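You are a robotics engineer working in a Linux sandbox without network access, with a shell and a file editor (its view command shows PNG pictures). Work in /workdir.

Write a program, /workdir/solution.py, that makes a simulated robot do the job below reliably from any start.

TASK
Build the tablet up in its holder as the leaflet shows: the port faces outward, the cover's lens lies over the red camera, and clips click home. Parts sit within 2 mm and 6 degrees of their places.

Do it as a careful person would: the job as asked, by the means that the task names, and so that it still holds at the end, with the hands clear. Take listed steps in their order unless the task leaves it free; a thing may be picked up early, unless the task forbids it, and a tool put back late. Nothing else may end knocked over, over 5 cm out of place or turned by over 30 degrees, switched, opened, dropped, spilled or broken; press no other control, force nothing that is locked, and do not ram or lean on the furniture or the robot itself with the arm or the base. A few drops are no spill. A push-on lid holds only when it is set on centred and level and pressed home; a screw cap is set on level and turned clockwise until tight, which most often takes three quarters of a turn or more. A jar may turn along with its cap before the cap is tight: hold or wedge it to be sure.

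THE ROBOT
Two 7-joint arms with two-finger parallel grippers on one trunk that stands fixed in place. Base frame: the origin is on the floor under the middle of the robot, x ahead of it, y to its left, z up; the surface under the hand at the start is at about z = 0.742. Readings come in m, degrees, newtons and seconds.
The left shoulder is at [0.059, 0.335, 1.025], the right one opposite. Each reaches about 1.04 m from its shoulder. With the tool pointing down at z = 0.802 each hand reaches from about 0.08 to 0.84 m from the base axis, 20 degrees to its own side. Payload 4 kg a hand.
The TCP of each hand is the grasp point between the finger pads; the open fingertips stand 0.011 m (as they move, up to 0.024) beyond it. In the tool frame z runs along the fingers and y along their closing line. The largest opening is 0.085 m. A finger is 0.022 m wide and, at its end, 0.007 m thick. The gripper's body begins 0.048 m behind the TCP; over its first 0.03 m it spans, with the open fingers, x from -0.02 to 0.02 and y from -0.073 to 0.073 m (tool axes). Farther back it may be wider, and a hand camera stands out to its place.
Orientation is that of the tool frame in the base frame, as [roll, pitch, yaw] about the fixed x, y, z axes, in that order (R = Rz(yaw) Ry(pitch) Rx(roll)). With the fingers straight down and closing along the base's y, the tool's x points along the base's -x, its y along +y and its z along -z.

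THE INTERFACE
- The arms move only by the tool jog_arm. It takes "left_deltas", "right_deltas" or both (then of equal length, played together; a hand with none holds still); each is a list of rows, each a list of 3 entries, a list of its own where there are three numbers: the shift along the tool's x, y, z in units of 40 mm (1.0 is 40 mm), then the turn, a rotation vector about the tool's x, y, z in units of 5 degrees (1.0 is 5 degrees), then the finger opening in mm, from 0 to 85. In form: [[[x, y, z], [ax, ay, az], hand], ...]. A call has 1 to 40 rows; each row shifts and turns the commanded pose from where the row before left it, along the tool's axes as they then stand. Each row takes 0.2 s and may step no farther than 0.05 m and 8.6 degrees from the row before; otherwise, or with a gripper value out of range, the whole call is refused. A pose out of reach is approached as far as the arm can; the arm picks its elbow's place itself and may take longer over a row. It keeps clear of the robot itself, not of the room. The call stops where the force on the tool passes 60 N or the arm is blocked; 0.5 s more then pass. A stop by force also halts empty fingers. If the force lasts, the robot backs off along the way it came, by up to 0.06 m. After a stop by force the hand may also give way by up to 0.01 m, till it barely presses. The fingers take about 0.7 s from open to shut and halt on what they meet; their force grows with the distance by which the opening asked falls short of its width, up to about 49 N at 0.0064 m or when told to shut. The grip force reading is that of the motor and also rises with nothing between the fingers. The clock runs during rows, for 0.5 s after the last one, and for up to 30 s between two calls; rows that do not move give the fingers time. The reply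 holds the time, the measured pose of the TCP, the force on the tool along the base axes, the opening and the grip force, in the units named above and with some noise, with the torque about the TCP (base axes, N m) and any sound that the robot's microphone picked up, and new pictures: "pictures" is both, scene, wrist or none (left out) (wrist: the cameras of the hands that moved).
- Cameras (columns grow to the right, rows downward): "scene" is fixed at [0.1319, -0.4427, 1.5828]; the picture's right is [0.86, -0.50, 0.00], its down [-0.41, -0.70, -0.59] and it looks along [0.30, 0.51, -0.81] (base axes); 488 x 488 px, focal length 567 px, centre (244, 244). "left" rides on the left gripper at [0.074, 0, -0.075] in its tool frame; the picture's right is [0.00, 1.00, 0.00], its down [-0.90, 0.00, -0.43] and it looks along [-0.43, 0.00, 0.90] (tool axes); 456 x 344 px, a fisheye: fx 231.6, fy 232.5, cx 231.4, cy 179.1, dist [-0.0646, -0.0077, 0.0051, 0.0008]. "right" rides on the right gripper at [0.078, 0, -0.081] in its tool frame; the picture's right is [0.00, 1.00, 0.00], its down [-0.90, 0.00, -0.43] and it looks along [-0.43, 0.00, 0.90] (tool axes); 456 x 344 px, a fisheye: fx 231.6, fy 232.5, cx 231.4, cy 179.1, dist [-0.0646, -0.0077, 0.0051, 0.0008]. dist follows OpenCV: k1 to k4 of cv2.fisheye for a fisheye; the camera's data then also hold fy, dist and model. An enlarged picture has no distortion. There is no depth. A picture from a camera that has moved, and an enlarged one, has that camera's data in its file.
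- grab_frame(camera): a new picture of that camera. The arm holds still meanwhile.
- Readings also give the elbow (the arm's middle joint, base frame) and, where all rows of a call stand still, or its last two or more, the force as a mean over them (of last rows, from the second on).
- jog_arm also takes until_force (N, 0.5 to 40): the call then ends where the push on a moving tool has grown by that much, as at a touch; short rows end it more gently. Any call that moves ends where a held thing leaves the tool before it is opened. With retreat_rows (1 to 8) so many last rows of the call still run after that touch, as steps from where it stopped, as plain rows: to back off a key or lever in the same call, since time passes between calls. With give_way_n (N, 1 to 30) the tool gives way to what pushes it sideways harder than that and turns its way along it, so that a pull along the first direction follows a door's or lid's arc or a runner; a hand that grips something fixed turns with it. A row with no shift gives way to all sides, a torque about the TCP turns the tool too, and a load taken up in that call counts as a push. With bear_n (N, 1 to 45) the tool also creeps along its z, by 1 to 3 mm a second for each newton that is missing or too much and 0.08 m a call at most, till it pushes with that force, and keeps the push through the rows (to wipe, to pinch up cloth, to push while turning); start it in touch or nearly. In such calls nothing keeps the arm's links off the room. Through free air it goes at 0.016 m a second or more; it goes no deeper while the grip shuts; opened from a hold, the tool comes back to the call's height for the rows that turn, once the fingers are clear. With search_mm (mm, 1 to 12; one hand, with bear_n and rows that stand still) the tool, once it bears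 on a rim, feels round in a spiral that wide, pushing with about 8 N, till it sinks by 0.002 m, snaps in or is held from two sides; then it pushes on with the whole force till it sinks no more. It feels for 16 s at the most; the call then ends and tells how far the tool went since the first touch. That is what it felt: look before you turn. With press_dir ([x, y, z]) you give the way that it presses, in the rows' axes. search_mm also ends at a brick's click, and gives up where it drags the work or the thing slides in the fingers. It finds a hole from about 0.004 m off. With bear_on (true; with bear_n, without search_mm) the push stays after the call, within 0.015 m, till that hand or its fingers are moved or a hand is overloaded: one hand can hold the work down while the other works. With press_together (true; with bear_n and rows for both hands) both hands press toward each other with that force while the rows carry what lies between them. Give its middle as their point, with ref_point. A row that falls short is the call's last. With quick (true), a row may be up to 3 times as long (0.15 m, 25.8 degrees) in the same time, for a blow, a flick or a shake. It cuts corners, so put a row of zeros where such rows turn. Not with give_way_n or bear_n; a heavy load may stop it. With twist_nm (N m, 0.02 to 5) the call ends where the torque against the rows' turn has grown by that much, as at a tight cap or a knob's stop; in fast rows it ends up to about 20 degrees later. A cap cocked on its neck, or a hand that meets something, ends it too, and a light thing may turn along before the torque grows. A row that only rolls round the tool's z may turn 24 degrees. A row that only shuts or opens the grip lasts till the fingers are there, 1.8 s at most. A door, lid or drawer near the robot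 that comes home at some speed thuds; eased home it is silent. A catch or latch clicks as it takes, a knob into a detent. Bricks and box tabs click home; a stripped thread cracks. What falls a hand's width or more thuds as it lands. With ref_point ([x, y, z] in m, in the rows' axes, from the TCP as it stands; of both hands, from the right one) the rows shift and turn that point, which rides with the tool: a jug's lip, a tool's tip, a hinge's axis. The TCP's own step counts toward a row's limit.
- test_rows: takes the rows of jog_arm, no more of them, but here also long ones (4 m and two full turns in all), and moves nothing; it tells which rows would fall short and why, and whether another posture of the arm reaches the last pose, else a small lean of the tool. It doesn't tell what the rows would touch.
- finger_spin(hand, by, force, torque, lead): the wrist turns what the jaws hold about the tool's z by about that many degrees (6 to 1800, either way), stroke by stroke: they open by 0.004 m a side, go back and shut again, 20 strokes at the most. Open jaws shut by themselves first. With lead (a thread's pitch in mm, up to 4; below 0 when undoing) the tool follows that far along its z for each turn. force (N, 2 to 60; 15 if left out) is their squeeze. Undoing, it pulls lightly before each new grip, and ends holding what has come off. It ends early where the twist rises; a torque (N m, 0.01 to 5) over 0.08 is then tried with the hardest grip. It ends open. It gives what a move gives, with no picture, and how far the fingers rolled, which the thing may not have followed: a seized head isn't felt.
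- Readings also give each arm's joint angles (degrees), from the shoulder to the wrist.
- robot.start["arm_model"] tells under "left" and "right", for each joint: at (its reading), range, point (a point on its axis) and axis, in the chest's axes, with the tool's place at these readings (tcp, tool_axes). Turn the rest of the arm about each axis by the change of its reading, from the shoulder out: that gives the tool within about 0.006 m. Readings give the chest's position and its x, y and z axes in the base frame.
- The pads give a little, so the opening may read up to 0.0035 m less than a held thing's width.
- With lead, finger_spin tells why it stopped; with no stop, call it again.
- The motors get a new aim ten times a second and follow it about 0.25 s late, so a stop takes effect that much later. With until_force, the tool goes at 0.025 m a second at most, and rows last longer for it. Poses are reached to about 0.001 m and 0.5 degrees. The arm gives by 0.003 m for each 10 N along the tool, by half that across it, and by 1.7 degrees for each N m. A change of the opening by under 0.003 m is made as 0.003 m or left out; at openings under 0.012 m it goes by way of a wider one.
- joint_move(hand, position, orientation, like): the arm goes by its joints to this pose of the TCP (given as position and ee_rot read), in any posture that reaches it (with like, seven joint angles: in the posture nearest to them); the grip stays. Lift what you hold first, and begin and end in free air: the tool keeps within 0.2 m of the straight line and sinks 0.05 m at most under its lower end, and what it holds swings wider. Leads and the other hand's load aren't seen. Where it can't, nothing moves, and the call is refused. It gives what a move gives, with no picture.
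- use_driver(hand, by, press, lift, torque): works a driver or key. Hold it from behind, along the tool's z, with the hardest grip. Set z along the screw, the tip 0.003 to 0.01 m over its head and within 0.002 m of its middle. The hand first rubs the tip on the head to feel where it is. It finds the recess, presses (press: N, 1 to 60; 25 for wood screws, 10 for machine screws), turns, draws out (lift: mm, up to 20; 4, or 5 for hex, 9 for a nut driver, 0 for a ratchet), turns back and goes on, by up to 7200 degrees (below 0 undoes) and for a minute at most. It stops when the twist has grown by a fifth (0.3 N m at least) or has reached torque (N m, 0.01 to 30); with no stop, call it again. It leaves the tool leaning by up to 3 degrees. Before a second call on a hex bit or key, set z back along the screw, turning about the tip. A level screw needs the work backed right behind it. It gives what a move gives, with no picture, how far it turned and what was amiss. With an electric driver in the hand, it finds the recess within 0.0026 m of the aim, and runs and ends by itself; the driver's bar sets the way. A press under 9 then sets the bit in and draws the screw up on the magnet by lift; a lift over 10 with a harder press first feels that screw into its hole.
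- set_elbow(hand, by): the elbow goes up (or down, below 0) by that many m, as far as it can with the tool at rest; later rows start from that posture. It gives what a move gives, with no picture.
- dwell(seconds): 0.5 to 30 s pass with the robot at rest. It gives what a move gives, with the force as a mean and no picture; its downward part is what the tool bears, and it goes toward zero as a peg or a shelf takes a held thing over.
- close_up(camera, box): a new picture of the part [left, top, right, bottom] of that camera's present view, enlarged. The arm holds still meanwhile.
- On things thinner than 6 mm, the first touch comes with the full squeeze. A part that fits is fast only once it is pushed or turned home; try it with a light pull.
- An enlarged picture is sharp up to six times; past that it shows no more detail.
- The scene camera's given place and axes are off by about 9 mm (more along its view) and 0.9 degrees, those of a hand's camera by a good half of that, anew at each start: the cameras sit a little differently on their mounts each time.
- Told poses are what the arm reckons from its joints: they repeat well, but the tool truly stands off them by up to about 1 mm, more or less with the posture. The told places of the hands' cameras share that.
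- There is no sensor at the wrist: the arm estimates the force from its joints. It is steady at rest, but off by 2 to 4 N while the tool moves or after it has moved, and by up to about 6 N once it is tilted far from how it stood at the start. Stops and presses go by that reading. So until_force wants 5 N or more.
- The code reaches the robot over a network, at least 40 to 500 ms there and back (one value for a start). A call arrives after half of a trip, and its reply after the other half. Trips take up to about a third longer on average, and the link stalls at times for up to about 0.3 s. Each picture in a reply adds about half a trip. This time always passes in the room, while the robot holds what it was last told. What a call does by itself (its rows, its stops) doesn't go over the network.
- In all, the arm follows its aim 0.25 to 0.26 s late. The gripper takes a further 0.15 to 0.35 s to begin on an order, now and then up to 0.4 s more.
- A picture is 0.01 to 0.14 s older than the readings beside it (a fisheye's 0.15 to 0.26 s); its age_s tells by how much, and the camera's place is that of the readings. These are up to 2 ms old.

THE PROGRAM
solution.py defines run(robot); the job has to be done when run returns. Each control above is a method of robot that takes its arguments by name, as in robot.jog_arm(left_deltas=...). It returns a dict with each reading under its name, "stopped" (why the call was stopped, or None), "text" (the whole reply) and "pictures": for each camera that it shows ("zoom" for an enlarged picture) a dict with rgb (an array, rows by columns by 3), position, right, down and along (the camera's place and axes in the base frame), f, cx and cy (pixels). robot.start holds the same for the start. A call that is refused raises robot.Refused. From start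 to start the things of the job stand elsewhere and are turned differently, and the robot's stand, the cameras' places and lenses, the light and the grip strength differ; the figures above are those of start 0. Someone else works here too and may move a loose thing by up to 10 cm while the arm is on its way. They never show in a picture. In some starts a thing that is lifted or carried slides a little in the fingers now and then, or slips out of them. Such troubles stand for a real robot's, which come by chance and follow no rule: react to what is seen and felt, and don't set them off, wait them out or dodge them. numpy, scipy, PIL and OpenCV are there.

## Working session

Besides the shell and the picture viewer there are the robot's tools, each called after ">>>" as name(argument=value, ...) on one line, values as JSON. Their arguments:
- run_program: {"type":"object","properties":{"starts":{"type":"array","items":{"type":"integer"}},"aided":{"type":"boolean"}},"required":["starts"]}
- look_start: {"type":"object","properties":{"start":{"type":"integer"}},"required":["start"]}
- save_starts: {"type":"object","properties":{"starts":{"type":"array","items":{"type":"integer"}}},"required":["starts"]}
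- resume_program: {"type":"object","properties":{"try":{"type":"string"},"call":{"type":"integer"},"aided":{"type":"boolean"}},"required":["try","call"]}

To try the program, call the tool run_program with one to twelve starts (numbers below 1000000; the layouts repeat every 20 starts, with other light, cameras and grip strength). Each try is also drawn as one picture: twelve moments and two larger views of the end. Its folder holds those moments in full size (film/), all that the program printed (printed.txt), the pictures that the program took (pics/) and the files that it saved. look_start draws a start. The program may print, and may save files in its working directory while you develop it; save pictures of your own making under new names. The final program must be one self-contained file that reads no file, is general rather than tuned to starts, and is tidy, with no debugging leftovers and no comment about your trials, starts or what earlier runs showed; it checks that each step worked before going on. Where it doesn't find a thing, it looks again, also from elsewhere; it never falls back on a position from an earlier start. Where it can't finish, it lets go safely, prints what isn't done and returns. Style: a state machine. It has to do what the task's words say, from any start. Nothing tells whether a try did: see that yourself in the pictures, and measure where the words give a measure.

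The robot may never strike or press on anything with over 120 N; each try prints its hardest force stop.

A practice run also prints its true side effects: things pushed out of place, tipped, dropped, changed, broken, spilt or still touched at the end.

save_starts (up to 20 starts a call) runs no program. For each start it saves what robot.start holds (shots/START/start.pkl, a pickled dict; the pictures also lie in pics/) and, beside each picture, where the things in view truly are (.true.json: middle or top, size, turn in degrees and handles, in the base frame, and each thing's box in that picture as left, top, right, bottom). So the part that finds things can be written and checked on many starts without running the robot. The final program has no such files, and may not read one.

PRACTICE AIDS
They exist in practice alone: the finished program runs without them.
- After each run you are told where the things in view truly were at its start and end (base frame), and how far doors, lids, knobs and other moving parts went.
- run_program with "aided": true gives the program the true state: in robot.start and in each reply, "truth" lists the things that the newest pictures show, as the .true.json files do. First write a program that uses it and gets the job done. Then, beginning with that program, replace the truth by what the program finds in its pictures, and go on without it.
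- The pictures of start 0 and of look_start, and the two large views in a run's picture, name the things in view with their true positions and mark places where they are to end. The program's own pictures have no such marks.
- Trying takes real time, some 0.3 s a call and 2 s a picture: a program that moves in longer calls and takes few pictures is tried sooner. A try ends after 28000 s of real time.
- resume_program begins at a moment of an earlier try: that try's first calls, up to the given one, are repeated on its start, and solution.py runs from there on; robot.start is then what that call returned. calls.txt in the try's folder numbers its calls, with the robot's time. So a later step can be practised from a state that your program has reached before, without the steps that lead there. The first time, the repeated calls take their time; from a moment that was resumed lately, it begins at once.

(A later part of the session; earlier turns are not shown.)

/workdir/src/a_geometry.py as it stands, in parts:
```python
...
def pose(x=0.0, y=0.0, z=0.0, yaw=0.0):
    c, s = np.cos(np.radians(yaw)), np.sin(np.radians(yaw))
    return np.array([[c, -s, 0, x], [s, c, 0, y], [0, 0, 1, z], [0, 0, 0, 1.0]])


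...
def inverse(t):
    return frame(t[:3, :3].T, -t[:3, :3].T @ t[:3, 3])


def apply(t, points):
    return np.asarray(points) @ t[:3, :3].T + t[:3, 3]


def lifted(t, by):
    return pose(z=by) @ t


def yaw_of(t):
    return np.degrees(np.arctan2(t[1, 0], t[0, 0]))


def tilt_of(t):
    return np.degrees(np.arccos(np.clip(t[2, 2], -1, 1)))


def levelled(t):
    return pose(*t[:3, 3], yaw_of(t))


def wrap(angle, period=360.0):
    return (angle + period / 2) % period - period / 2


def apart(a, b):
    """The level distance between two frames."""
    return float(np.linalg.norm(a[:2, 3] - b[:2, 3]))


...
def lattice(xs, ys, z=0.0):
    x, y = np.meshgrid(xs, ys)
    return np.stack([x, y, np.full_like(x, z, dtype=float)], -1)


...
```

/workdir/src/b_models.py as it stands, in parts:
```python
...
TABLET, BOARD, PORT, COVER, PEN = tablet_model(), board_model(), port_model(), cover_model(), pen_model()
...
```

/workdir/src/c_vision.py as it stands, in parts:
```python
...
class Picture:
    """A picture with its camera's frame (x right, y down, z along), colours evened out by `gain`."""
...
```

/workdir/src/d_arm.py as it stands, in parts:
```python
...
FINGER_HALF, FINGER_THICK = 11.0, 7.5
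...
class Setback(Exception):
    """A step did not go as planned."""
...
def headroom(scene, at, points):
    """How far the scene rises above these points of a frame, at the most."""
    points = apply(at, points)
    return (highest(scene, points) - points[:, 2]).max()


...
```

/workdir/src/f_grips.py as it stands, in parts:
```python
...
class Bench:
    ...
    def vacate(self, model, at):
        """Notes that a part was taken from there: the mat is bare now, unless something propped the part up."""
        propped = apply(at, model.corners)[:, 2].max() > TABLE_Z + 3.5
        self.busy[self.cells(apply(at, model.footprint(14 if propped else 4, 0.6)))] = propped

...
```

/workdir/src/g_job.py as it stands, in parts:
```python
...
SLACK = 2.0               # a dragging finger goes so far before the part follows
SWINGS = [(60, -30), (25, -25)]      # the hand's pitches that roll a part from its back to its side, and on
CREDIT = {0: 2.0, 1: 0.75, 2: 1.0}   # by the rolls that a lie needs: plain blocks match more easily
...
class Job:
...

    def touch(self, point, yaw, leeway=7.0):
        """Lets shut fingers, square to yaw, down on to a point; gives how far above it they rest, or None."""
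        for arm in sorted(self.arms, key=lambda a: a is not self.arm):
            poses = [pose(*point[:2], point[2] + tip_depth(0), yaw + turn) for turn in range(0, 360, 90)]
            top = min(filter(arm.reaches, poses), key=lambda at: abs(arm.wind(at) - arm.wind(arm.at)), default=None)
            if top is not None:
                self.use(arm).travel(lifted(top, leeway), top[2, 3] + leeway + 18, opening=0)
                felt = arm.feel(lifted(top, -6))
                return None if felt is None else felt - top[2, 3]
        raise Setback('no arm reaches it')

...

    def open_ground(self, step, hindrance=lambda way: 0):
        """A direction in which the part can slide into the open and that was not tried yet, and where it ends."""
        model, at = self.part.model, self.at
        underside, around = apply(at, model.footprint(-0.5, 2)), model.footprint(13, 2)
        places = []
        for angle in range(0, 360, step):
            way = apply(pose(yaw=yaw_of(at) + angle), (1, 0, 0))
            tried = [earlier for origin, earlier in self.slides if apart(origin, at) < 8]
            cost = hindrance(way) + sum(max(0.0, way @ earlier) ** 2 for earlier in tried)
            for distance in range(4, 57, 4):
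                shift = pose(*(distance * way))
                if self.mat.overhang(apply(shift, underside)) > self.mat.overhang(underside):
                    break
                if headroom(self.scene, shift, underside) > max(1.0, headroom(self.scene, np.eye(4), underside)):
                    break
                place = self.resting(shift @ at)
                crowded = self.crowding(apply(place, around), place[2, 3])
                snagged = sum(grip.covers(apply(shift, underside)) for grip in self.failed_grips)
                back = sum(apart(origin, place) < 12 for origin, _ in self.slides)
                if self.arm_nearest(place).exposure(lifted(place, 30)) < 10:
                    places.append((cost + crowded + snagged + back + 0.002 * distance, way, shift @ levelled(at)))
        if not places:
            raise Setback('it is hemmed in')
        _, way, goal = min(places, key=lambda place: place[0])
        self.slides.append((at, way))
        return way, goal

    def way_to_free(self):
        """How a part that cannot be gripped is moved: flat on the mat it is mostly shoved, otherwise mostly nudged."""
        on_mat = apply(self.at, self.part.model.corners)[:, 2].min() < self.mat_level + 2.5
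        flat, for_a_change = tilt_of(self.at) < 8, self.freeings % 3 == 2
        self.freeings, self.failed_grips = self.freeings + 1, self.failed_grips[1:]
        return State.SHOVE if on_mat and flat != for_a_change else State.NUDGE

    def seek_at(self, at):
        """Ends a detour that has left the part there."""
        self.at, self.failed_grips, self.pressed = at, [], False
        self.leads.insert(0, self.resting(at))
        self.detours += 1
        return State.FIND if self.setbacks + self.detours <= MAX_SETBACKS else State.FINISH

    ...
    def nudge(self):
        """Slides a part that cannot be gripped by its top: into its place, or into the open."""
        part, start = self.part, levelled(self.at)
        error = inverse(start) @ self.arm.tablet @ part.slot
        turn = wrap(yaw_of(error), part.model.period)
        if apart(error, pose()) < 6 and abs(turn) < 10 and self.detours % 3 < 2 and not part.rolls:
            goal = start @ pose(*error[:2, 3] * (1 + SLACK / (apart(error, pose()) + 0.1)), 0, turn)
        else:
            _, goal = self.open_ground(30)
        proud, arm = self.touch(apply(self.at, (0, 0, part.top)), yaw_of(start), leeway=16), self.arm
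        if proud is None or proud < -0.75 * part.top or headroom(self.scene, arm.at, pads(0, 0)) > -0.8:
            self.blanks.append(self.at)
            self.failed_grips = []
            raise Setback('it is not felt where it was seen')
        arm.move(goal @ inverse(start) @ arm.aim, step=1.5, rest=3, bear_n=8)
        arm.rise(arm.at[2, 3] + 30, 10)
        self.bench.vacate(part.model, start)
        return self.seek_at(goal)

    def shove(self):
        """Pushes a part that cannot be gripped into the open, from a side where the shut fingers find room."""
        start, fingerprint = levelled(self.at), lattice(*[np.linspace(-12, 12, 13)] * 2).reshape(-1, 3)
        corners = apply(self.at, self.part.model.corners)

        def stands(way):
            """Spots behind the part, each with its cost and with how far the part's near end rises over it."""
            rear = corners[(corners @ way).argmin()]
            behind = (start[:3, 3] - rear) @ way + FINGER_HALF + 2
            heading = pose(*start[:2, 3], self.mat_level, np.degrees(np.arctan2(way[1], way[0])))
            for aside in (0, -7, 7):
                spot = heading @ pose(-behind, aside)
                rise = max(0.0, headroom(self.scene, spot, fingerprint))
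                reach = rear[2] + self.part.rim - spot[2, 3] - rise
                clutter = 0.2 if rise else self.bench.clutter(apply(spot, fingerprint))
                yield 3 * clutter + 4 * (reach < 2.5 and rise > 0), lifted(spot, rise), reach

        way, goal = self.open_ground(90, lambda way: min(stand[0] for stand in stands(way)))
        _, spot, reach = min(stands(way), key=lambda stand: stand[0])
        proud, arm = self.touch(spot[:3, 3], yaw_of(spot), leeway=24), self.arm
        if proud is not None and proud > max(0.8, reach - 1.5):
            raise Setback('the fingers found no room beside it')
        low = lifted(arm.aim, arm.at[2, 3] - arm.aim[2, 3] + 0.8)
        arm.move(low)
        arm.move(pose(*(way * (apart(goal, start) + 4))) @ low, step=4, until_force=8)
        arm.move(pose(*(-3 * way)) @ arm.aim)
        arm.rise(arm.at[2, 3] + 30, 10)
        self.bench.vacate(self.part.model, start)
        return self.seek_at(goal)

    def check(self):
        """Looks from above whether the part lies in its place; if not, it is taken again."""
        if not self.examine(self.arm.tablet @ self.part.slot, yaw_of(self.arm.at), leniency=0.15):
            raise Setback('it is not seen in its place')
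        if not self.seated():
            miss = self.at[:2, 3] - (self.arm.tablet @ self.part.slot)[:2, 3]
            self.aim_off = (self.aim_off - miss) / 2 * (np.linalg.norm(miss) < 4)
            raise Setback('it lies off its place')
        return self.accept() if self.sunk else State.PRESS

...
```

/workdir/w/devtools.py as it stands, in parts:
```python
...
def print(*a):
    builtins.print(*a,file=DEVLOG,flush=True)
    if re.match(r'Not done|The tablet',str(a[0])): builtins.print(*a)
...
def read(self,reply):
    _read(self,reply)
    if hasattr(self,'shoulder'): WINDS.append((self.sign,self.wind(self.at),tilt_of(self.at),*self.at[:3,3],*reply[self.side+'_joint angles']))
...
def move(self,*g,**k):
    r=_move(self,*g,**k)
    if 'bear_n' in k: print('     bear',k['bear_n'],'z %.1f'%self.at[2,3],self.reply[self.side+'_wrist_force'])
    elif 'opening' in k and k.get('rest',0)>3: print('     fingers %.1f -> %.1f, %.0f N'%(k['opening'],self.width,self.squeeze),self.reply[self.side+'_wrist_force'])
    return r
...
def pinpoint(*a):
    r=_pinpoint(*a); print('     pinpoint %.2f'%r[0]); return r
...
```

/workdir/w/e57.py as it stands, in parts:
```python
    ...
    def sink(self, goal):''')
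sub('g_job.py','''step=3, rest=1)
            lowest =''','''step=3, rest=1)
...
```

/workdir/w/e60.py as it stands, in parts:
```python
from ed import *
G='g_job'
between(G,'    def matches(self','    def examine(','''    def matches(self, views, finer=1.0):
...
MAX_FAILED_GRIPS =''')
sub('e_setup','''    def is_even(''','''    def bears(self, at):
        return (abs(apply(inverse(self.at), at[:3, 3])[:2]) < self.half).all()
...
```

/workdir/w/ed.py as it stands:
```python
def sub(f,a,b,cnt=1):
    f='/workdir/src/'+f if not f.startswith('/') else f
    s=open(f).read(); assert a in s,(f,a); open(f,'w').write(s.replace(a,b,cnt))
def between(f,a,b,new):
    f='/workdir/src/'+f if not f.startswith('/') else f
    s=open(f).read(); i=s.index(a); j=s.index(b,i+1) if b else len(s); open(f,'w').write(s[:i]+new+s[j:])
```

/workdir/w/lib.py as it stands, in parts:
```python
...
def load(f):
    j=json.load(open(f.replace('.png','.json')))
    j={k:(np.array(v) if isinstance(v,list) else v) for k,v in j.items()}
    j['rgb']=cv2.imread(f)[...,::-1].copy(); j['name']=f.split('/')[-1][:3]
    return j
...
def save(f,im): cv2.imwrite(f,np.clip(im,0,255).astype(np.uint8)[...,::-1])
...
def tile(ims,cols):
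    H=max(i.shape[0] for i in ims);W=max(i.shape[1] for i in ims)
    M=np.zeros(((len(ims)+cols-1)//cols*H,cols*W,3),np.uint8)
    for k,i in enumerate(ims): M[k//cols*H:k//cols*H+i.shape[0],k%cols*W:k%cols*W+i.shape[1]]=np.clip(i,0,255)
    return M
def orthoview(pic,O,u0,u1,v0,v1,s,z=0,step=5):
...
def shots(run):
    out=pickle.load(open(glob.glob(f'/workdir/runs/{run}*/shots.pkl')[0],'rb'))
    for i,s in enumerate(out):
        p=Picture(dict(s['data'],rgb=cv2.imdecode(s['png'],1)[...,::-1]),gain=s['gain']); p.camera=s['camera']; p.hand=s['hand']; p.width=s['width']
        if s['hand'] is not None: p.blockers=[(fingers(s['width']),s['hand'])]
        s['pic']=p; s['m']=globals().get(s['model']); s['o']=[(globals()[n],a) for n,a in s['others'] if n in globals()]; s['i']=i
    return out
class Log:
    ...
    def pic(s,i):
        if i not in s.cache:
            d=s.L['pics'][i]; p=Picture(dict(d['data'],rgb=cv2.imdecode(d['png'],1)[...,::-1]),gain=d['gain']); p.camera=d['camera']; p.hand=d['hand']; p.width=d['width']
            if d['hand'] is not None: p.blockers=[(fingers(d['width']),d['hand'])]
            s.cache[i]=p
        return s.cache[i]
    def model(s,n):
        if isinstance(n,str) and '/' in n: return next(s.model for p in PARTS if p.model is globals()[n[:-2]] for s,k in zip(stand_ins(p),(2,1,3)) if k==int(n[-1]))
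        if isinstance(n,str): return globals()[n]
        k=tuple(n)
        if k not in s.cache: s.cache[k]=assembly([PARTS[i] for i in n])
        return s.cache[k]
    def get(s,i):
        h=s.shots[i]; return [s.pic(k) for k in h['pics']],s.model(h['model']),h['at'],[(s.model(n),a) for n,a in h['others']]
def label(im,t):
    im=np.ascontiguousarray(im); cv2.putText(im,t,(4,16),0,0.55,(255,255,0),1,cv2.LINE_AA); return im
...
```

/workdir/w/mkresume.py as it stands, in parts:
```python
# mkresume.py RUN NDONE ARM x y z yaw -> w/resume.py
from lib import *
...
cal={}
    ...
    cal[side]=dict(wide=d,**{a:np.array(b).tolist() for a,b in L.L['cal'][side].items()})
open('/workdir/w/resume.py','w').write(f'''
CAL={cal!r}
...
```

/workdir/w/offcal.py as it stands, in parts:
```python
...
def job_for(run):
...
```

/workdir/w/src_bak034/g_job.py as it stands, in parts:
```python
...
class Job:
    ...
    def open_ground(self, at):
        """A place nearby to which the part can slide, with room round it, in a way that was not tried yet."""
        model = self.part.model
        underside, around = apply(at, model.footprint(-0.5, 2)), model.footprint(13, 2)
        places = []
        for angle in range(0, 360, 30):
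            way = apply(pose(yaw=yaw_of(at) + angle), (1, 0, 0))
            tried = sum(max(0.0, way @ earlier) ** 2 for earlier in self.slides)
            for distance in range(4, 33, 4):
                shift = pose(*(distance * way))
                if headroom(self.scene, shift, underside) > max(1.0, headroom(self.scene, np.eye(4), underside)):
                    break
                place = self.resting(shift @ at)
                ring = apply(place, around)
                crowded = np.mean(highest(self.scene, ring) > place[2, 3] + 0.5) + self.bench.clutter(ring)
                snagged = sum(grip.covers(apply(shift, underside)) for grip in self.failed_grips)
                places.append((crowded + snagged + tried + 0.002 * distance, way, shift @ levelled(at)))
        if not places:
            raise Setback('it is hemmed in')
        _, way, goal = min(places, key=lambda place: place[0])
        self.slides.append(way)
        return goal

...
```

```bash
cd /workdir/w && sed -i "s/^G='g_job'/G='g_job.py'/; s/sub('e_setup',/sub('e_setup.py',/" e60.py && python3 e60.py && cat > e61.py <<'E'
from ed import *
G='g_job.py'
sub(G,'''    def touch(self, point, yaw, leeway=7.0):
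        """Lets shut fingers, square to yaw, down on to a point; gives how far above it they rest, or None."""''',
'''    def touch(self, point, yaw, leeway=7.0, turns=(0, 90, 180, 270)):
        """Lets shut fingers, square to yaw, down on to a point; gives how far above it they rest, or None."""''')
sub(G,'yaw + turn) for turn in range(0, 360, 90)]\n            top','yaw + turn) for turn in turns]\n            top')
between(G,'    def shove(self):','    def check(self):','''    def shove(self):
        """Pushes a part that cannot be gripped into the open, from a side where the shut fingers find room."""
        start, corners = levelled(self.at), apply(self.at, self.part.model.corners)

        def stands(way):
            """Spots square behind the part, each with its cost and with how far the part's near end rises over it."""
            bearing = np.degrees(np.arctan2(way[1], way[0]))
            slant = wrap(bearing - yaw_of(start), 90)
            heading = pose(*start[:2, 3], self.mat_level, bearing - slant)
            rear = min(apply(inverse(heading), corners), key=lambda corner: corner[0])
            for aside in (0, -7, 7, -9.5, 9.5):
                spot = heading @ pose(rear[0] - FINGER_HALF - 2, aside)
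                rise = max(0.0, headroom(self.scene, spot, FINGERPRINT))
                reach = rear[2] + self.part.rim - rise
                clutter = 0.2 if rise else self.bench.clutter(apply(spot, FINGERPRINT))
                cost = 3 * clutter + 4 * (reach < 2.5 and rise > 0) + abs(slant) / 150 + abs(aside) / 100
                yield cost, lifted(spot, rise), reach

        way, goal = self.open_ground(lambda way: min(stand[0] for stand in stands(way)))
        _, spot, reach = min(stands(way), key=lambda stand: stand[0])
        proud, arm = self.touch(spot[:3, 3], yaw_of(spot), leeway=24, turns=(-90, 90)), self.arm
        if proud is not None and proud > max(0.8, reach - 1.5):
            raise Setback('the fingers found no room beside it')
        low = lifted(arm.aim, arm.at[2, 3] - arm.aim[2, 3] + 0.8)
        arm.move(low)
        in_touch = pose(*(8 * spot[:3, 0])) @ low
        arm.move(in_touch, pose(*(way * apart(goal, start))) @ in_touch, step=4, until_force=8)
        arm.move(pose(*(-3 * spot[:3, 0])) @ arm.aim)
        arm.rise(arm.at[2, 3] + 30, 10)
        self.bench.vacate(self.part.model, start)
        return self.seek_at(goal)

''')
sub(G,'def open_ground(self, step, hindrance','def open_ground(self, hindrance')
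sub(G,'for angle in range(0, 360, step):','for angle in range(0, 360, 30):')
sub(G,'self.open_ground(30)','self.open_ground()')
sub(G,'''        flat, for_a_change = tilt_of(self.at) < 8, self.freeings % 3 == 2
''','''        flat, for_a_change = tilt_of(self.at) < 8, self.freeings % 3 == 2
        sheltered = headroom(self.scene, lifted(levelled(self.at), self.part.top), FINGERPRINT / 2) > 0
''')
sub(G,'if on_mat and flat != for_a_change else','if on_mat and (flat != for_a_change or flat and sheltered) else')
sub(G,'''SWINGS =''','''FINGERPRINT = lattice(*[np.linspace(-12, 12, 13)] * 2).reshape(-1, 3)      # the room that shut fingers take
SWINGS =''')
E
python3 e61.py
cat > mkresume2.py <<'E'
# mkresume2.py RUN NDONE ARM x y z yaw [n] -> w/resume.py, for runs without a dev log
from offcal import *
import sys
j,P=job_for(sys.argv[1]); cal={}
for a in j.arms:
    d={k:(np.array(b).tolist() if not isinstance(b,str) else b) for k,b in a.wide.data.items() if k!='rgb'}
    cal[a.side]=dict(wide=d,**{n:np.array(getattr(a,n)).tolist() for n in ('mount','gain','tablet','camera')})
src=open('mkresume.py').read(); exec(src[src.index("open('/workdir/w/resume.py'"):])
E
python3 mkresume2.py 057_start406 16 left 460 -45 790 90 && ./mk.sh w/devtools.py w/resume.py && tail -22 resume.py
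```

```text
_init=Job.__init__
def init(self,robot):
    robot.start=dict(robot.start,pictures={s:dict(CAL[s]['wide'],rgb=np.zeros((344,456,3),np.uint8)) for s in CAL})
    _init(self,robot)
    for a in self.arms:
        for n in ('mount','gain','tablet','camera'): setattr(a,n,np.array(CAL[a.side][n]))
Job.__init__=init
def set_up(self):
    self.done=PARTS[:16]; self.built=assembly(self.done)
    self.arm.rise(CRUISE)
    self.bench=Bench(mat_colour(self.arm)); self.take_views(SURVEY_TILES[0],8); self.mat=Mat(self.bench.colour,[v[0] for v in self.views],self.arm.tablet)
    self.begin(PARTS[16])
    lead=[460.0, -45.0, 790.0, 90.0]
    if not lead: return State.CHOOSE
    self.at=self.lost_at=pose(*lead); self.leads=[self.resting(self.at)]
    return State.FIND
Job.set_up=set_up
_accept=Job.accept
def accept(self):
    r=_accept(self); return State.FINISH if len(self.done)>=16+1 else r
Job.accept=accept
```

>>> resume_program(try="057_start406", call=542)

```text
start 406: the program ran to its end; ended at 2183 s after 264 calls; force stops 0; side effects: none; picture: runs/058_start406/film.png
truly, at the start (base frame, m): tablet speaker middle [0.312, 0.205, 0.745], turned -26.0 degrees; tablet speaker middle [0.612, -0.021, 0.745], turned -135.0 degrees; antenna block middle [0.317, -0.252, 0.745], turned 115.0 degrees; vibration motor middle [0.564, -0.218, 0.745], turned 100.0 degrees; charging port board middle [0.358, 0.149, 0.745], turned 17.0 degrees; large camera middle [0.469, -0.197, 0.746], turned 50.0 degrees; small camera middle [0.419, -0.326, 0.745], turned -17.0 degrees; tablet main board middle [0.383, -0.238, 0.744], turned -93.0 degrees; tablet battery middle [0.594, -0.33, 0.745], turned -175.0 degrees; tablet battery middle [0.392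, -0.02, 0.745], turned 75.0 degrees; battery bridge middle [0.504, -0.231, 0.744], turned 171.0 degrees; battery bridge middle [0.325, -0.194, 0.744], turned 36.0 degrees; shield can middle [0.466, -0.264, 0.744], turned 80.0 degrees; card reader middle [0.376, 0.046, 0.744], turned -7.0 degrees; modem module middle [0.339, 0.107, 0.744], turned 12.0 degrees; tablet back cover middle [0.505, 0.148, 0.753], turned 1.0 degrees
truly, at the end (base frame, m): tablet speaker middle [0.491, 0.021, 0.757], turned -90.0 degrees; tablet speaker middle [0.491, -0.141, 0.757], turned -90.0 degrees; antenna block middle [0.531, 0.023, 0.757], turned -90.0 degrees; charging port board middle [0.553, -0.145, 0.757], turned -90.0 degrees; large camera middle [0.563, 0.018, 0.758], turned 90.0 degrees; small camera middle [0.565, -0.125, 0.757], turned 0.0 degrees; tablet main board middle [0.56, -0.06, 0.756], turned -90.0 degrees; tablet battery middle [0.503, -0.093, 0.757], turned -90.0 degrees; tablet battery middle [0.503, -0.027, 0.757], turned -90.0 degrees; battery bridge middle [0.542, -0.027, 0.759], turned -90.0 degrees; battery bridge middle [0.542, -0.093, 0.759], turned 90.0 degrees; shield can middle [0.563, -0.06, 0.759], turned 89.0 degrees; card reader middle [0.566, -0.029, 0.759], turned 90.0 degrees; modem module middle [0.566, -0.091, 0.759], turned 90.0 degrees; tablet back cover middle [0.52, -0.06, 0.768], turned -90.0 degrees; tablet pen middle [0.478, -0.06, 0.77], turned 90.0 degrees
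The tablet is built.
```

```bash
cd /workdir; cut -c1-200 runs/058_start406/dev.txt | head -150
```

```text
SET_UP left speaker [call 0, 0 s, cpu 1]
left [519.29 -59.34 753.76] -89.82477234287727 [-0.83 -4.03 -2.24  0.74 -0.18 -0.05] [0.94 0.94 0.97]
right [520.01 -59.4  753.8 ] -89.89374792117488 [-2.1  -2.16 -5.2  -0.08  0.43 -0.2 ] [0.88 0.88 0.91]
FIND pen [call 20, 1436 s, cpu 2]
     leads [(288.0, -180.0, 742.0, 70), (289.0, -162.0, 742.0, 70), (289.0, -189.0, 742.0, 70), (289.0, -71.0, 742.0, 70), (288.0, -99.0, 742.0, 70)]
     pinpoint 0.12
     pinpoint 0.12
     pinpoint 0.12
     pinpoint 0.12
RUMMAGE pen [call 28, 1458 s, cpu 11]
SURVEY pen [call 28, 1458 s, cpu 11]
     pinpoint 0.23
     #0 fit PEN q=0.00 [453.19  -2.51 741.96] yaw 88.4 tilt 0.0 d [0. 0. 0. 0. 0. 0.]
     pinpoint 0.35
     #1 fit PEN q=0.76 [445.52 -48.87 741.98] yaw 90.2 tilt 0.2 d [-0.11 -1.77 -0.03 -0.09 -0.23  0.36]
     pinpoint 0.23
     #2 fit PEN q=0.20 [ 502.61 -389.3   742.  ] yaw 10.2 tilt 0.1 d [-1.23  0.37  0.   -0.04  0.09 -0.67]
     pinpoint 0.26
     #3 fit PEN q=0.28 [ 716.26 -237.73  742.03] yaw 152.1 tilt 0.8 d [-0.29  1.21  0.03 -0.04  0.84 -0.44]
     pinpoint 0.28
     #4 fit PEN q=0.27 [511.25 443.49 741.92] yaw 179.9 tilt 0.4 d [-0.29 -1.1  -0.04 -0.04  0.4  -0.5 ]
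     pinpoint 0.22
     #5 fit PEN q=0.35 [695.21 472.57 741.98] yaw 18.8 tilt 0.9 d [ 0.58 -0.68  0.02 -0.08 -0.86  0.15]
     pinpoint 0.22
     #6 fit PEN q=0.37 [655.08 367.08 741.97] yaw 97.4 tilt 1.1 d [ 0.12 -0.18  0.01 -0.08 -1.06 -0.92]
     pinpoint 0.20
     #7 fit PEN q=0.25 [709.25  91.31 741.95] yaw 3.3 tilt 0.1 d [-0.76 -0.33 -0.01  0.07  0.06  1.15]
     pinpoint 0.23
     #8 fit PEN q=0.18 [ 546.72 -389.62  742.01] yaw 169.3 tilt 0.2 d [ 0.27  0.15  0.01  0.01  0.2  -0.18]
     pinpoint 0.28
     #9 fit PEN q=0.58 [ 680.83 -272.29  742.  ] yaw 89.4 tilt 0.2 d [ 1.35 -0.67  0.    0.18 -0.05 -0.46]
     pinpoint 0.22
     #10 fit PEN q=0.24 [724.82 -23.82 741.98] yaw 158.0 tilt 1.0 d [-0.47  0.43  0.02  0.07  0.98  0.17]
     pinpoint 0.20
     #11 fit PEN q=0.23 [ 445.32 -449.71  742.01] yaw 81.3 tilt 0.2 d [0.2  0.07 0.01 0.   0.19 0.92]
     pinpoint 0.25
     #12 fit PEN q=0.30 [ 717.21 -238.61  741.95] yaw 152.1 tilt 1.6 d [-1.11  1.51 -0.05  0.03 -1.65 -0.38]
     pinpoint 0.20
     #13 fit PEN q=0.21 [ 607.47 -439.36  742.  ] yaw 80.2 tilt 0.2 d [-0.81  0.71  0.    0.04  0.17  1.73]
     pinpoint 0.22
     #14 fit PEN q=0.30 [672.67 389.19 741.96] yaw 85.8 tilt 0.1 d [-0.34  1.12 -0.   -0.    0.11  0.58]
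     pinpoint 0.23
     #15 fit PEN q=0.23 [ 568.41 -392.48  742.  ] yaw 0.5 tilt 0.0 d [ 1.46 -0.13  0.   -0.    0.01 -0.27]
     pinpoint 0.22
     #16 fit PEN q=0.21 [ 449.48 -438.76  742.01] yaw 94.0 tilt 0.2 d [-1.29  0.07  0.    0.    0.2  -1.09]
     pinpoint 0.22
     #17 fit PEN q=0.23 [695.32 473.28 741.96] yaw 18.0 tilt 0.5 d [-0.34 -0.15  0.01  0.06 -0.45  0.82]
     pinpoint 0.18
     #18 fit PEN q=0.14 [ 446.48 -425.01  742.  ] yaw 89.9 tilt 0.0 d [ 0.38  0.35  0.    0.02 -0.02 -0.21]
     pinpoint 0.18
     #19 fit PEN q=0.66 [456.45 -47.05 741.95] yaw 106.1 tilt 0.6 d [ 0.07 -0.13 -0.01  0.07  0.56  0.76]
     pinpoint 0.22
     #20 fit PEN q=0.29 [664.45 366.84 741.95] yaw 90.6 tilt 0.5 d [-0.7   0.77 -0.01 -0.09  0.53  2.51]
     pinpoint 0.20
     #21 fit PEN q=0.28 [706.26 358.5  741.96] yaw 21.0 tilt 0.0 d [ 1.52 -0.15  0.01 -0.    0.05  2.32]
     pinpoint 0.22
     #22 fit PEN q=0.44 [718.43  85.03 741.94] yaw 11.4 tilt 0.4 d [-0.18  0.06 -0.01  0.01  0.44 -0.18]
     pinpoint 0.19
     #23 fit PEN q=0.31 [ 618.17 -446.02  742.  ] yaw 112.4 tilt 0.2 d [-0.04 -0.01 -0.01  0.02  0.22 -1.43]
     pinpoint 0.25
     #24 fit PEN q=0.23 [ 606.12 -444.51  742.  ] yaw 90.0 tilt 0.0 d [ 0.32 -0.48 -0.    0.04 -0.01 -0.11]
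     pinpoint 0.18
     #25 fit PEN q=0.23 [683.82  37.55 741.96] yaw 85.6 tilt 0.0 d [ 0.62  0.1   0.    0.02 -0.   -2.8 ]
     pinpoint 0.19
     #26 fit PEN q=0.30 [515.05 451.86 742.03] yaw 156.0 tilt 2.2 d [ 0.39  0.55  0.08  0.01 -2.23 -0.38]
     pinpoint 0.21
     #27 fit PEN q=0.19 [ 665.93 -433.68  742.  ] yaw 154.8 tilt 0.1 d [ 0.32  0.06  0.   -0.02  0.1  -1.57]
     pinpoint 0.20
     #28 fit PEN q=0.23 [ 277.4  -429.08  742.  ] yaw 82.1 tilt 0.1 d [-1.6  -0.8  -0.    0.05  0.03  1.73]
     pinpoint 0.21
     #29 fit PEN q=0.66 [478.32 487.61 741.96] yaw 90.2 tilt 0.2 d [ 0.13  1.12  0.   -0.05  0.15  2.05]
     pinpoint 0.15
     #30 fit PEN q=0.19 [ 670.26 -423.77  742.  ] yaw 174.7 tilt 0.1 d [-0.29 -0.69 -0.   -0.01  0.06 -1.8 ]
     pinpoint 0.17
     #31 fit PEN q=0.49 [694.98  57.08 741.95] yaw 78.5 tilt 0.3 d [ 0.84 -1.61 -0.    0.23  0.19 -3.53]
     pinpoint 0.21
     #32 fit PEN q=0.22 [ 278.18 -454.96  742.  ] yaw 97.8 tilt 0.2 d [-0.75 -0.7  -0.   -0.05  0.15 -0.74]
     pinpoint 0.16
     #33 fit PEN q=0.25 [ 444.49 -438.34  742.01] yaw 102.7 tilt 0.6 d [-0.03 -0.29  0.   -0.06  0.55  0.98]
     pinpoint 0.20
     #34 fit PEN q=0.25 [ 277.1  -448.83  742.  ] yaw 81.6 tilt 0.1 d [-1.64 -0.96 -0.    0.11 -0.06  1.21]
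     pinpoint 0.21
     #35 fit PEN q=0.24 [ 278.02 -405.76  742.  ] yaw 97.7 tilt 0.2 d [-0.3  -0.61  0.    0.01  0.24 -1.56]
     pinpoint 0.27
     #36 fit PEN q=0.00 [ 454.93 -116.12  742.  ] yaw 91.5 tilt 0.0 d [0. 0. 0. 0. 0. 0.]
     pinpoint 0.16
     #37 fit PEN q=0.32 [263.8    3.03 741.97] yaw 112.9 tilt 0.2 d [ 0.72 -0.27  0.02 -0.03 -0.19 -0.2 ]
     pinpoint 0.18
     #38 fit PEN q=0.46 [264.91 405.09 741.94] yaw 69.3 tilt 0.2 d [ 0.05  0.12 -0.02 -0.01  0.21  0.29]
     pinpoint 0.15
     #39 fit PEN q=0.21 [251.86  44.27 741.96] yaw 96.0 tilt 0.1 d [-0.1   0.58 -0.    0.   -0.08 -0.82]
     leads [(444.0, -49.0, 742.0, 89), (455.0, -48.0, 751.0, 105), (679.0, -275.0, 740.0, 89), (479.0, 488.0, 742.0, 85), (655.0, 366.0, 740.0, 97)]
FIND pen [call 53, 1508 s, cpu 24]
     pinpoint 0.31
     #40 fit_freely PEN q=0.70 [442.65 -50.22 740.72] yaw 90.5 tilt 1.6 d [-0.5   0.95 -1.24 -0.01  1.57  0.82]
APPROACH pen [call 56, 1532 s, cpu 29]
SHOVE pen [call 56, 1532 s, cpu 31]
     feel 766.0 tips 742.1 rel [-0.36 -0.04  6.12] [-0.5, -0.8, 3.1]
FIND pen [call 63, 1557 s, cpu 31]
     pinpoint 0.23
     #41 fit_freely PEN q=0.68 [441.86 -62.78 741.91] yaw 92.1 tilt 0.3 d [-0.71 -0.49 -0.09 -0.   -0.33 -0.9 ]
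APPROACH pen [call 65, 1562 s, cpu 35]
SHOVE pen [call 65, 1562 s, cpu 37]
     feel 765.9 tips 742.0 rel [-0.38  0.21  6.02] [-0.2, -0.5, 2.5]
FIND pen [call 72, 1588 s, cpu 37]
     pinpoint 0.19
     #42 fit_freely PEN q=0.63 [439.81 -76.73 741.92] yaw 94.6 tilt 0.1 d [-0.21  0.59 -3.08 -0.   -0.09  0.14]
     #43 fit PEN q=0.72 [442.84 -74.86 750.55] yaw 93.7 tilt 11.2 d [  2.05  -1.04  -0.46 -10.89  -2.72  -1.01]
     #44 fit PEN q=0.60 [442.47 -81.23 749.36] yaw 91.7 tilt 11.3 d [-3.86  0.83 -5.65 -5.78 -9.77 -3.22]
     #45 fit PEN q=0.53 [445.79 -77.33 764.82] yaw 91.1 tilt 12.0 d [  0.92   0.02  -1.19   1.01 -11.99  -3.19]
     #46 fit PEN q=0.76 [439.17 -76.83 741.96] yaw 94.5 tilt 12.3 d [-0.47 -1.61 -0.93 -9.75 -0.27  0.15]
     #47 fit PEN q=0.47 [442.96 -79.76 758.18] yaw 97.0 tilt 17.1 d [-0.93 -0.29  0.33 -3.37 -3.58  1.31]
     #48 fit PEN q=0.27 [446.92 -79.09 757.25] yaw 94.9 tilt 21.2 d [-0.26 -1.55 -1.   -2.6  -4.51  1.26]
     #49 fit PEN q=0.73 [442.53 -74.98 749.37] yaw 93.7 tilt 10.0 d [ 1.84  1.07 -0.34 12.18 -1.61 -1.24]
     #50 fit PEN q=0.30 [450.43 -78.58 766.39] yaw 95.3 tilt 24.5 d [-1.99 -2.9  -0.38 -8.05  9.1   1.98]
     #51 fit PEN q=0.76 [441.62 -74.32 756.25] yaw 93.2 tilt 26.5 d [ 1.58  0.04 -2.02  9.98  8.87 -2.42]
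     #52 fit PEN q=0.70 [439.79 -76.69 741.99] yaw 94.6 tilt 3.4 d [ -0.36  -4.09   0.24 -45.37   0.24   0.1 ]
     #53 fit PEN q=0.65 [446.15 -74.96 749.73] yaw 94.6 tilt 46.7 d [ 1.55 -0.28 -1.69 -4.71 -0.46 -0.23]
     pinpoint 0.19
     #54 fit_freely PEN q=0.61 [439.81 -76.73 741.91] yaw 94.6 tilt 0.1 d [-0.19 -0.13 -3.09 -0.   -0.1  -0.59]
     #55 fit PEN q=0.71 [442.8  -74.89 750.38] yaw 93.7 tilt 11.3 d [  2.02  -1.72  -0.62 -10.96  -2.59  -1.72]
     #56 fit PEN q=0.54 [443.59 -77.41 752.79] yaw 93.4 tilt 10.9 d [ -0.12  -1.26  -2.21 -10.21  -3.77  -2.05]
     #57 fit PEN q=0.55 [445.04 -76.8  764.97] yaw 91.9 tilt 12.0 d [ 1.53  0.08 -1.03  7.37 -9.43 -2.62]
     #58 fit PEN q=0.73 [439.15 -76.83 741.96] yaw 94.5 tilt 12.5 d [-0.44 -2.26 -0.67 -9.53 -0.47 -0.54]
     #59 fit PEN q=0.57 [442.59 -82.56 753.05] yaw 92.3 tilt 8.5 d [ -2.2   -1.75  -5.14 -11.72 -23.54  -1.  ]
     #60 fit PEN q=0.30 [443.74 -74.44 754.38] yaw 97.0 tilt 20.0 d [ 5.14  1.07 -1.81 10.22  3.41  4.54]
     #61 fit PEN q=0.76 [442.5  -75.   749.24] yaw 93.7 tilt 10.3 d [ 1.83  0.48 -0.72 11.83 -1.32 -1.87]
     #62 fit PEN q=0.40 [450.03 -79.74 766.27] yaw 96.6 tilt 26.0 d [-3.14 -3.01 -0.21 -9.74 10.45  3.26]
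     #63 fit PEN q=0.68 [440.91 -74.1  755.64] yaw 95.9 tilt 5.0 d [  1.73  -0.14  -2.67 -16.16  10.78   1.45]
     #64 fit PEN q=0.70 [439.79 -76.69 741.99] yaw 94.6 tilt 3.3 d [ -0.33  -4.62   0.73 -45.32   0.04  -0.59]
     #65 fit PEN q=0.71 [446.77 -73.44 752.88] yaw 99.7 tilt 74.5 d [  2.97  -3.48  -0.33 -32.14   5.65  17.65]
     pinpoint 0.33
     #66 fit PEN q=0.77 [440.23 -77.18 741.89] yaw 94.4 tilt 1.1 d [-0.32  0.31 -0.11 -0.16 -1.04  0.67]
     pinpoint 0.12
     #67 fit PEN q=0.21 [289.69 -72.26 764.57] yaw 70.2 tilt 0.5 d [ 0.07 -1.24 -0.03  0.04 -0.54  0.46]
     pinpoint 0.11
     #68 fit PEN q=0.17 [ 289.3  -117.94  764.58] yaw 70.5 tilt 0.9 d [-0.7  -1.1  -0.03  0.03 -0.85  0.74]
     pinpoint 0.10
     #69 fit PEN q=0.18 [ 288.89 -163.2   764.6 ] yaw 67.0 tilt 0.1 d [-2.34 -0.5  -0.    0.06 -0.1   0.19]
     pinpoint 0.10
     #70 fit PEN q=0.17 [ 288.69 -163.16  764.6 ] yaw 67.7 tilt 0.1 d [-1.74 -0.47 -0.    0.05 -0.14  0.8 ]
     pinpoint 0.11
     #71 fit PEN q=0.16 [ 287.14 -100.24  764.6 ] yaw 70.7 tilt 0.0 d [-1.74 -0.13 -0.   -0.02 -0.04  1.01]
     pinpoint 0.10
     #72 fit PEN q=0.14 [ 287.21 -127.51  764.6 ] yaw 70.5 tilt 0.1 d [-2.2  -0.12 -0.01  0.04 -0.08  0.75]
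     pinpoint 0.11
     #73 fit PEN q=0.18 [288.33 -73.08 764.58] yaw 71.8 tilt 0.4 d [ 0.11 -0.67 -0.02 -0.01 -0.37  2.03]
     pinpoint 0.09
     #74 fit PEN q=0.19 [289.81 -54.12 764.58] yaw 70.1 tilt 0.5 d [-0.46 -1.55 -0.02  0.01 -0.5   0.35]
     pinpoint 0.11
```

```bash
cd /workdir && grep -vE "fit PEN|pinpoint" runs/058_start406/dev.txt | cut -c1-200 | tail -n +18 | head -150; sed -n 595,606p runs/058_start406/calls.txt
```

```text
     feel 765.9 tips 742.0 rel [-0.38  0.21  6.02] [-0.2, -0.5, 2.5]
FIND pen [call 72, 1588 s, cpu 37]
     #42 fit_freely PEN q=0.63 [439.81 -76.73 741.92] yaw 94.6 tilt 0.1 d [-0.21  0.59 -3.08 -0.   -0.09  0.14]
     #54 fit_freely PEN q=0.61 [439.81 -76.73 741.91] yaw 94.6 tilt 0.1 d [-0.19 -0.13 -3.09 -0.   -0.1  -0.59]
     leads [(441.0, -78.0, 742.0, 93), (289.0, -71.0, 742.0, 70), (289.0, -61.0, 742.0, 70), (289.0, -116.0, 742.0, 70), (289.0, -52.0, 742.0, 70)]
     #95 fit_freely PEN q=0.63 [439.59 -77.72 741.03] yaw 94.9 tilt 1.0 d [-0.17  0.15 -0.97 -0.    1.04  0.49]
APPROACH pen [call 78, 1612 s, cpu 53]
NUDGE pen [call 78, 1612 s, cpu 55]
     feel 774.1 tips 750.2 rel [ 0.42 -0.32  7.59] [0.4, -1.6, 3.5]
pen, nudge: it is not felt where it was seen
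RECOVER pen [call 81, 1628 s, cpu 55]
FIND pen [call 82, 1630 s, cpu 55]
     leads [(278.0, -34.0, 742.0, 101), (501.0, 51.0, 751.0, 12), (279.0, -54.0, 742.0, 101), (279.0, -44.0, 742.0, 101), (290.0, -36.0, 742.0, 105)]
     #107 fit_freely PEN q=0.31 [ 676.42 -275.68  746.51] yaw 92.0 tilt 9.4 d [-3.1  -0.1   9.56 -0.    9.42  0.9 ]
     #119 fit_freely PEN q=0.52 [ 675.7  -274.76  756.58] yaw 89.4 tilt 0.6 d [-1.37  0.49 13.63  0.03  0.64 -1.72]
APPROACH pen [call 100, 1693 s, cpu 80]
     #120 fit_freely PEN q=0.35 [ 675.68 -274.59  761.18] yaw 89.2 tilt 6.1 d [ 0.12  0.02  4.6   0.   -6.74 -0.2 ]
PICK pen [call 102, 1702 s, cpu 83]
     grip right hand [ 675.51 -287.55  784.93] yaw 89 rel [-10.36   0.    24.99  -0.    18.6    0.  ] w 7.6 room 17.0 bite 4.7 True cost 2.45 expo 42
     feel None tips 761.8 rel [-0.31 -0.75  0.97] [-1.0, 0.9, 0.9]
     fingers 2.6 -> 2.1, 0 N [-0.6, 1.0, 0.0]
     fingers 13.0 -> 12.7, 0 N [-0.1, 1.4, -0.8]
pen, pick: the fingers did not close on it
RECOVER pen [call 111, 1719 s, cpu 83]
FIND pen [call 112, 1720 s, cpu 83]
     #121 fit_freely PEN q=0.42 [ 691.53 -271.21  728.45] yaw 91.3 tilt 2.4 d [ 2.63 -1.48 -8.55  0.   -2.45  0.49]
     #133 fit_freely PEN q=0.44 [ 691.53 -271.2   728.46] yaw 91.3 tilt 2.5 d [ 2.45 -1.17 -8.55  0.   -2.51  0.5 ]
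     leads [(280.0, 19.0, 742.0, 74), (454.0, -119.0, 751.0, 93), (290.0, 16.0, 742.0, 85), (275.0, 31.0, 742.0, 85), (284.0, 30.0, 742.0, 74)]
     #152 fit_freely PEN q=0.34 [510.67 433.81 737.54] yaw 3.2 tilt 8.1 d [ 0.02 -0.55 -1.41 -0.14 -8.14  2.47]
     #164 fit_freely PEN q=0.30 [508.65 436.25 746.02] yaw -178.0 tilt 4.1 d [ 0.81 -0.04  1.07  0.    4.11  1.63]
     #176 fit_freely PEN q=0.25 [692.13 355.43 750.02] yaw 78.5 tilt 0.6 d [ 1.12 -0.48  4.06 -0.   -0.6   1.72]
     #188 fit_freely PEN q=0.50 [703.98 353.74 752.6 ] yaw 90.6 tilt 2.3 d [ 1.98 -0.04  3.65 -0.   -2.28 -0.51]
APPROACH pen [call 126, 1772 s, cpu 108]
     #189 fit_freely PEN q=0.20 [703.59 353.3  755.44] yaw 90.7 tilt 3.3 d [-0.33  0.4   2.86 -0.   -0.98  0.14]
pen, approach: it is not seen there from close by
RECOVER pen [call 128, 1780 s, cpu 109]
RELOCATE pen [call 129, 1783 s, cpu 109]
     #190 fit built q=0.78 [521.16 -58.83 753.43] yaw -89.8 tilt 0.2 d [-0.57  1.15  0.13 -0.1   0.13  0.13]
FIND pen [call 133, 1793 s, cpu 113]
     #191 fit_freely PEN q=0.16 [707.3  371.47 742.95] yaw 79.8 tilt 2.3 d [-0.71  0.19 -0.01  0.   -2.31  0.91]
     #203 fit_freely PEN q=0.22 [717.9  347.98 736.24] yaw 86.4 tilt 1.6 d [ 0.45 -0.81 -0.72  0.   -1.64 -0.74]
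     leads [(276.0, 5.0, 742.0, 81), (282.0, 42.0, 742.0, 105), (276.0, 15.0, 742.0, 81), (284.0, -4.0, 742.0, 105), (284.0, -12.0, 742.0, 105)]
RUMMAGE pen [call 142, 1835 s, cpu 127]
SURVEY pen [call 142, 1835 s, cpu 127]
     leads [(541.0, -168.0, 751.0, 0), (720.0, -30.0, 740.0, 155), (504.0, 48.0, 751.0, 8), (268.0, -265.0, 740.0, 112), (699.0, 89.0, 740.0, 174)]
FIND pen [call 159, 1870 s, cpu 138]
     leads [(502.0, 46.0, 751.0, 4), (279.0, -44.0, 742.0, 101), (278.0, -24.0, 742.0, 101), (279.0, -34.0, 742.0, 101), (294.0, -26.0, 742.0, 101)]
     #277 fit_freely PEN q=0.15 [ 262.7  -232.17  745.71] yaw 112.3 tilt 0.2 d [-0.13 -0.59 -0.29  0.    0.2   0.09]
     #289 fit_freely PEN q=0.22 [684.92  27.43 750.94] yaw 90.1 tilt 0.2 d [ 0.95  0.27  1.94 -0.    0.24  0.14]
     #301 fit_freely PEN q=0.18 [686.    40.32 732.59] yaw 91.0 tilt 1.2 d [ 0.27  0.08 -4.41  0.    1.16  0.27]
RUMMAGE pen [call 178, 1957 s, cpu 166]
SURVEY pen [call 178, 1957 s, cpu 166]
     leads [(439.0, -76.0, 742.0, 93), (449.0, -76.0, 751.0, 85), (450.0, -451.0, 742.0, 85), (708.0, 346.0, 740.0, 101), (205.0, 189.0, 740.0, 89)]
FIND pen [call 203, 2009 s, cpu 180]
     #353 fit_freely PEN q=0.64 [439.6  -77.35 741.1 ] yaw 94.9 tilt 1.0 d [-0.22  0.14 -0.86 -0.    1.03  0.48]
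APPROACH pen [call 206, 2032 s, cpu 185]
SHOVE pen [call 206, 2032 s, cpu 187]
     feel 765.8 tips 741.9 rel [ 0.02 -0.05  5.92] [-0.3, 0.3, 3.2]
FIND pen [call 213, 2057 s, cpu 187]
     #354 fit_freely PEN q=0.73 [ 437.13 -101.97  741.88] yaw 97.7 tilt 0.9 d [-0.37  0.35 -0.12 -0.01 -0.93 -0.44]
APPROACH pen [call 215, 2062 s, cpu 191]
SHOVE pen [call 215, 2062 s, cpu 193]
     feel 766.1 tips 742.2 rel [-0.25 -0.36  6.22] [0.0, -0.2, 3.3]
FIND pen [call 222, 2089 s, cpu 193]
     #355 fit_freely PEN q=0.69 [ 435.9  -145.89  742.  ] yaw 105.4 tilt 0.1 d [ 0.27  0.49 -0.    0.   -0.06  0.18]
APPROACH pen [call 224, 2094 s, cpu 197]
     #356 fit_freely PEN q=0.71 [ 436.05 -145.74  741.91] yaw 105.5 tilt 0.5 d [ 0.11 -0.19 -0.09  0.    0.6   0.12]
PICK pen [call 226, 2100 s, cpu 198]
     grip right hand [ 428.85 -119.71  767.28] yaw -75 rel [-27.     0.    25.37   0.     0.     0.  ] w 7.6 room 0.4 bite 1.9 False cost 2.82 expo 0
     feel 768.4 tips 744.3 rel [ 0.65 -0.49  7.5 ] [-0.9, -0.9, 4.9]
     fingers 2.6 -> 8.0, 41 N [-0.3, 0.5, 0.6]
SET_ASIDE pen [call 232, 2113 s, cpu 198]
     feel 768.4 tips 744.3 rel [ 0.85 -0.44  7.81] [0.1, -0.9, 3.0]
     fingers 13.0 -> 12.7, 0 N [0.4, -0.3, 0.6]
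FIND pen [call 237, 2125 s, cpu 199]
     #357 fit_freely PEN q=0.62 [386.02 -30.8  742.12] yaw 105.6 tilt 0.1 d [ 0.3  -0.06  0.12 -0.    0.09 -0.32]
APPROACH pen [call 239, 2128 s, cpu 202]
     #358 fit_freely PEN q=0.52 [386.36 -30.27 743.02] yaw 105.7 tilt 0.3 d [ 0.41 -0.47  0.9  -0.01  0.18  0.16]
PICK pen [call 241, 2134 s, cpu 203]
     grip right hand [386.36 -30.27 767.54] yaw -74 rel [ 0.    0.   24.52  0.    0.    0.  ] w 7.6 room 0.4 bite 2.7 True cost -1.16 expo 0
     feel 766.4 tips 742.3 rel [ 0.24 -0.13  5.24] [0.5, -0.2, 4.0]
     fingers 2.6 -> 7.6, 41 N [0.8, 0.4, 1.5]
CARRY pen [call 248, 2149 s, cpu 203]
SEAT pen [call 249, 2151 s, cpu 203]
     #360 fit built q=0.67 [520.45 -59.82 753.82] yaw -89.9 tilt 0.0 d [ 0.42  0.44  0.02 -0.   -0.    0.01]
     feel 791.9 tips 767.8 rel [0.82 0.13 7.5 ] [0.1, -0.3, 2.5]
     fingers 13.0 -> 12.3, 0 N [0.6, -0.3, 1.4]
CHECK pen [call 256, 2162 s, cpu 204]
     #361 fit_freely PEN q=0.66 [479.16 -58.84 765.76] yaw 93.8 tilt 9.3 d [ 1.22  0.05 -3.24 -0.    9.31  4.1 ]
     #362 fit built q=0.74 [520.39 -59.86 753.39] yaw -89.8 tilt 0.0 d [ 0.45  0.38 -0.41 -0.02  0.01  0.11]
     offset pen [  -1.17    0.77    0.15   14.33   -0.03 -175.86]
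PRESS pen [call 258, 2165 s, cpu 207]
   [260] heard: snap snap
     feel 797.4 tips 773.5 rel [0.84 0.69 5.92] [-0.4, -0.7, 5.1]
FINISH pen [call 262, 2178 s, cpu 207]
The tablet is built.
595 1508.5 s close_up
596 1526.9 s jog_arm
597 1531.8 s jog_arm
598 1532.1 s close_up
599 1541.4 s jog_arm
600 1547.9 s jog_arm
601 1548.9 s jog_arm
602 1550.0 s jog_arm
603 1553.9 s jog_arm
604 1554.9 s jog_arm
605 1556.6 s jog_arm
606 1561.7 s jog_arm
```

```bash
cd /workdir/w && cat > t73.py <<'E'
from lib import *
# collect pen examples: (picture, pose, true?)
D=[]
L=Log('058_start406')
for i,h in enumerate(L.shots):
    if h['model']=='PEN' and h['tag'].startswith(('FIND','SURVEY')):
        a=h['start']; p=L.pic(h['pics'][0])
        if abs(a[2,3]-741)>8 or tilt_of(a)>1: continue
        true=(430<a[0,3]<447 and -150<a[1,3]<-45 and min(abs(wrap(yaw_of(a)-y,180)) for y in (90,92,94.6,97.7,105.4))<2.0) or apart(a,pose(386,-30))<3
        if 425<a[0,3]<470 and not true: continue
        D.append((p,a,true,'058/%d'%i))
for d in sorted(glob.glob('/workdir/runs/0[345]*/log.pkl')):
    run=d.split('/')[-2]
    if run.startswith('058'): continue
    try: L=Log(run)
    except Exception as e: continue
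    s=[i for i,h in enumerate(L.shots) if h['tag']=='APPROACH pen']
    if s:
        h=L.shots[s[0]]; k=[i for i in range(s[0]) if L.shots[i]['tag']=='FIND pen']
        if k: 
            g=L.shots[k[-1]]; D.append((L.pic(g['pics'][0]),g['at'],True,run+'/%d'%k[-1]))
            for v,m,half in L.L.get('views',[]):
                if abs(g['at'][:2,3]-m[:2]).max()<110: D.append((L.pic(v),levelled(g['at']),True,run+'/v%d'%v)); break
print(len(D),sum(d[2] for d in D))
pickle.dump([(dict(data=p.data,gain=p.gain,camera=p.camera),a,t,n) for p,a,t,n in D],open('pens.pkl','wb'))
E
python3 t73.py; ls -la pens.pkl; cat > t74.py <<'E'
from lib import *
D=[]
for d,a,t,n in pickle.load(open('pens.pkl','rb')):
    p=Picture(d['data'],gain=d['gain']); p.camera=d['camera']; D.append((p,a,t,n))
ims=[]
T=[d for d in D if d[2]]; F=[d for d in D if not d[2]]
for p,a,t,n in T[:14]+T[14::3][:20]+F[::6][:20]:
    sc,b=pinpoint(p,PEN,levelled(a))
    ims.append(label(orthoview(p,b,-65,65,-10,10,4,z=5,step=0),'%s %.2f %s'%('T' if t else 'F',sc,n)))
save('a.png',tile(ims,3))
E
python3 t74.py
```

```text
224 67
-rw-r--r-- 1 agent agent 63104380 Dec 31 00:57 pens.pkl
```

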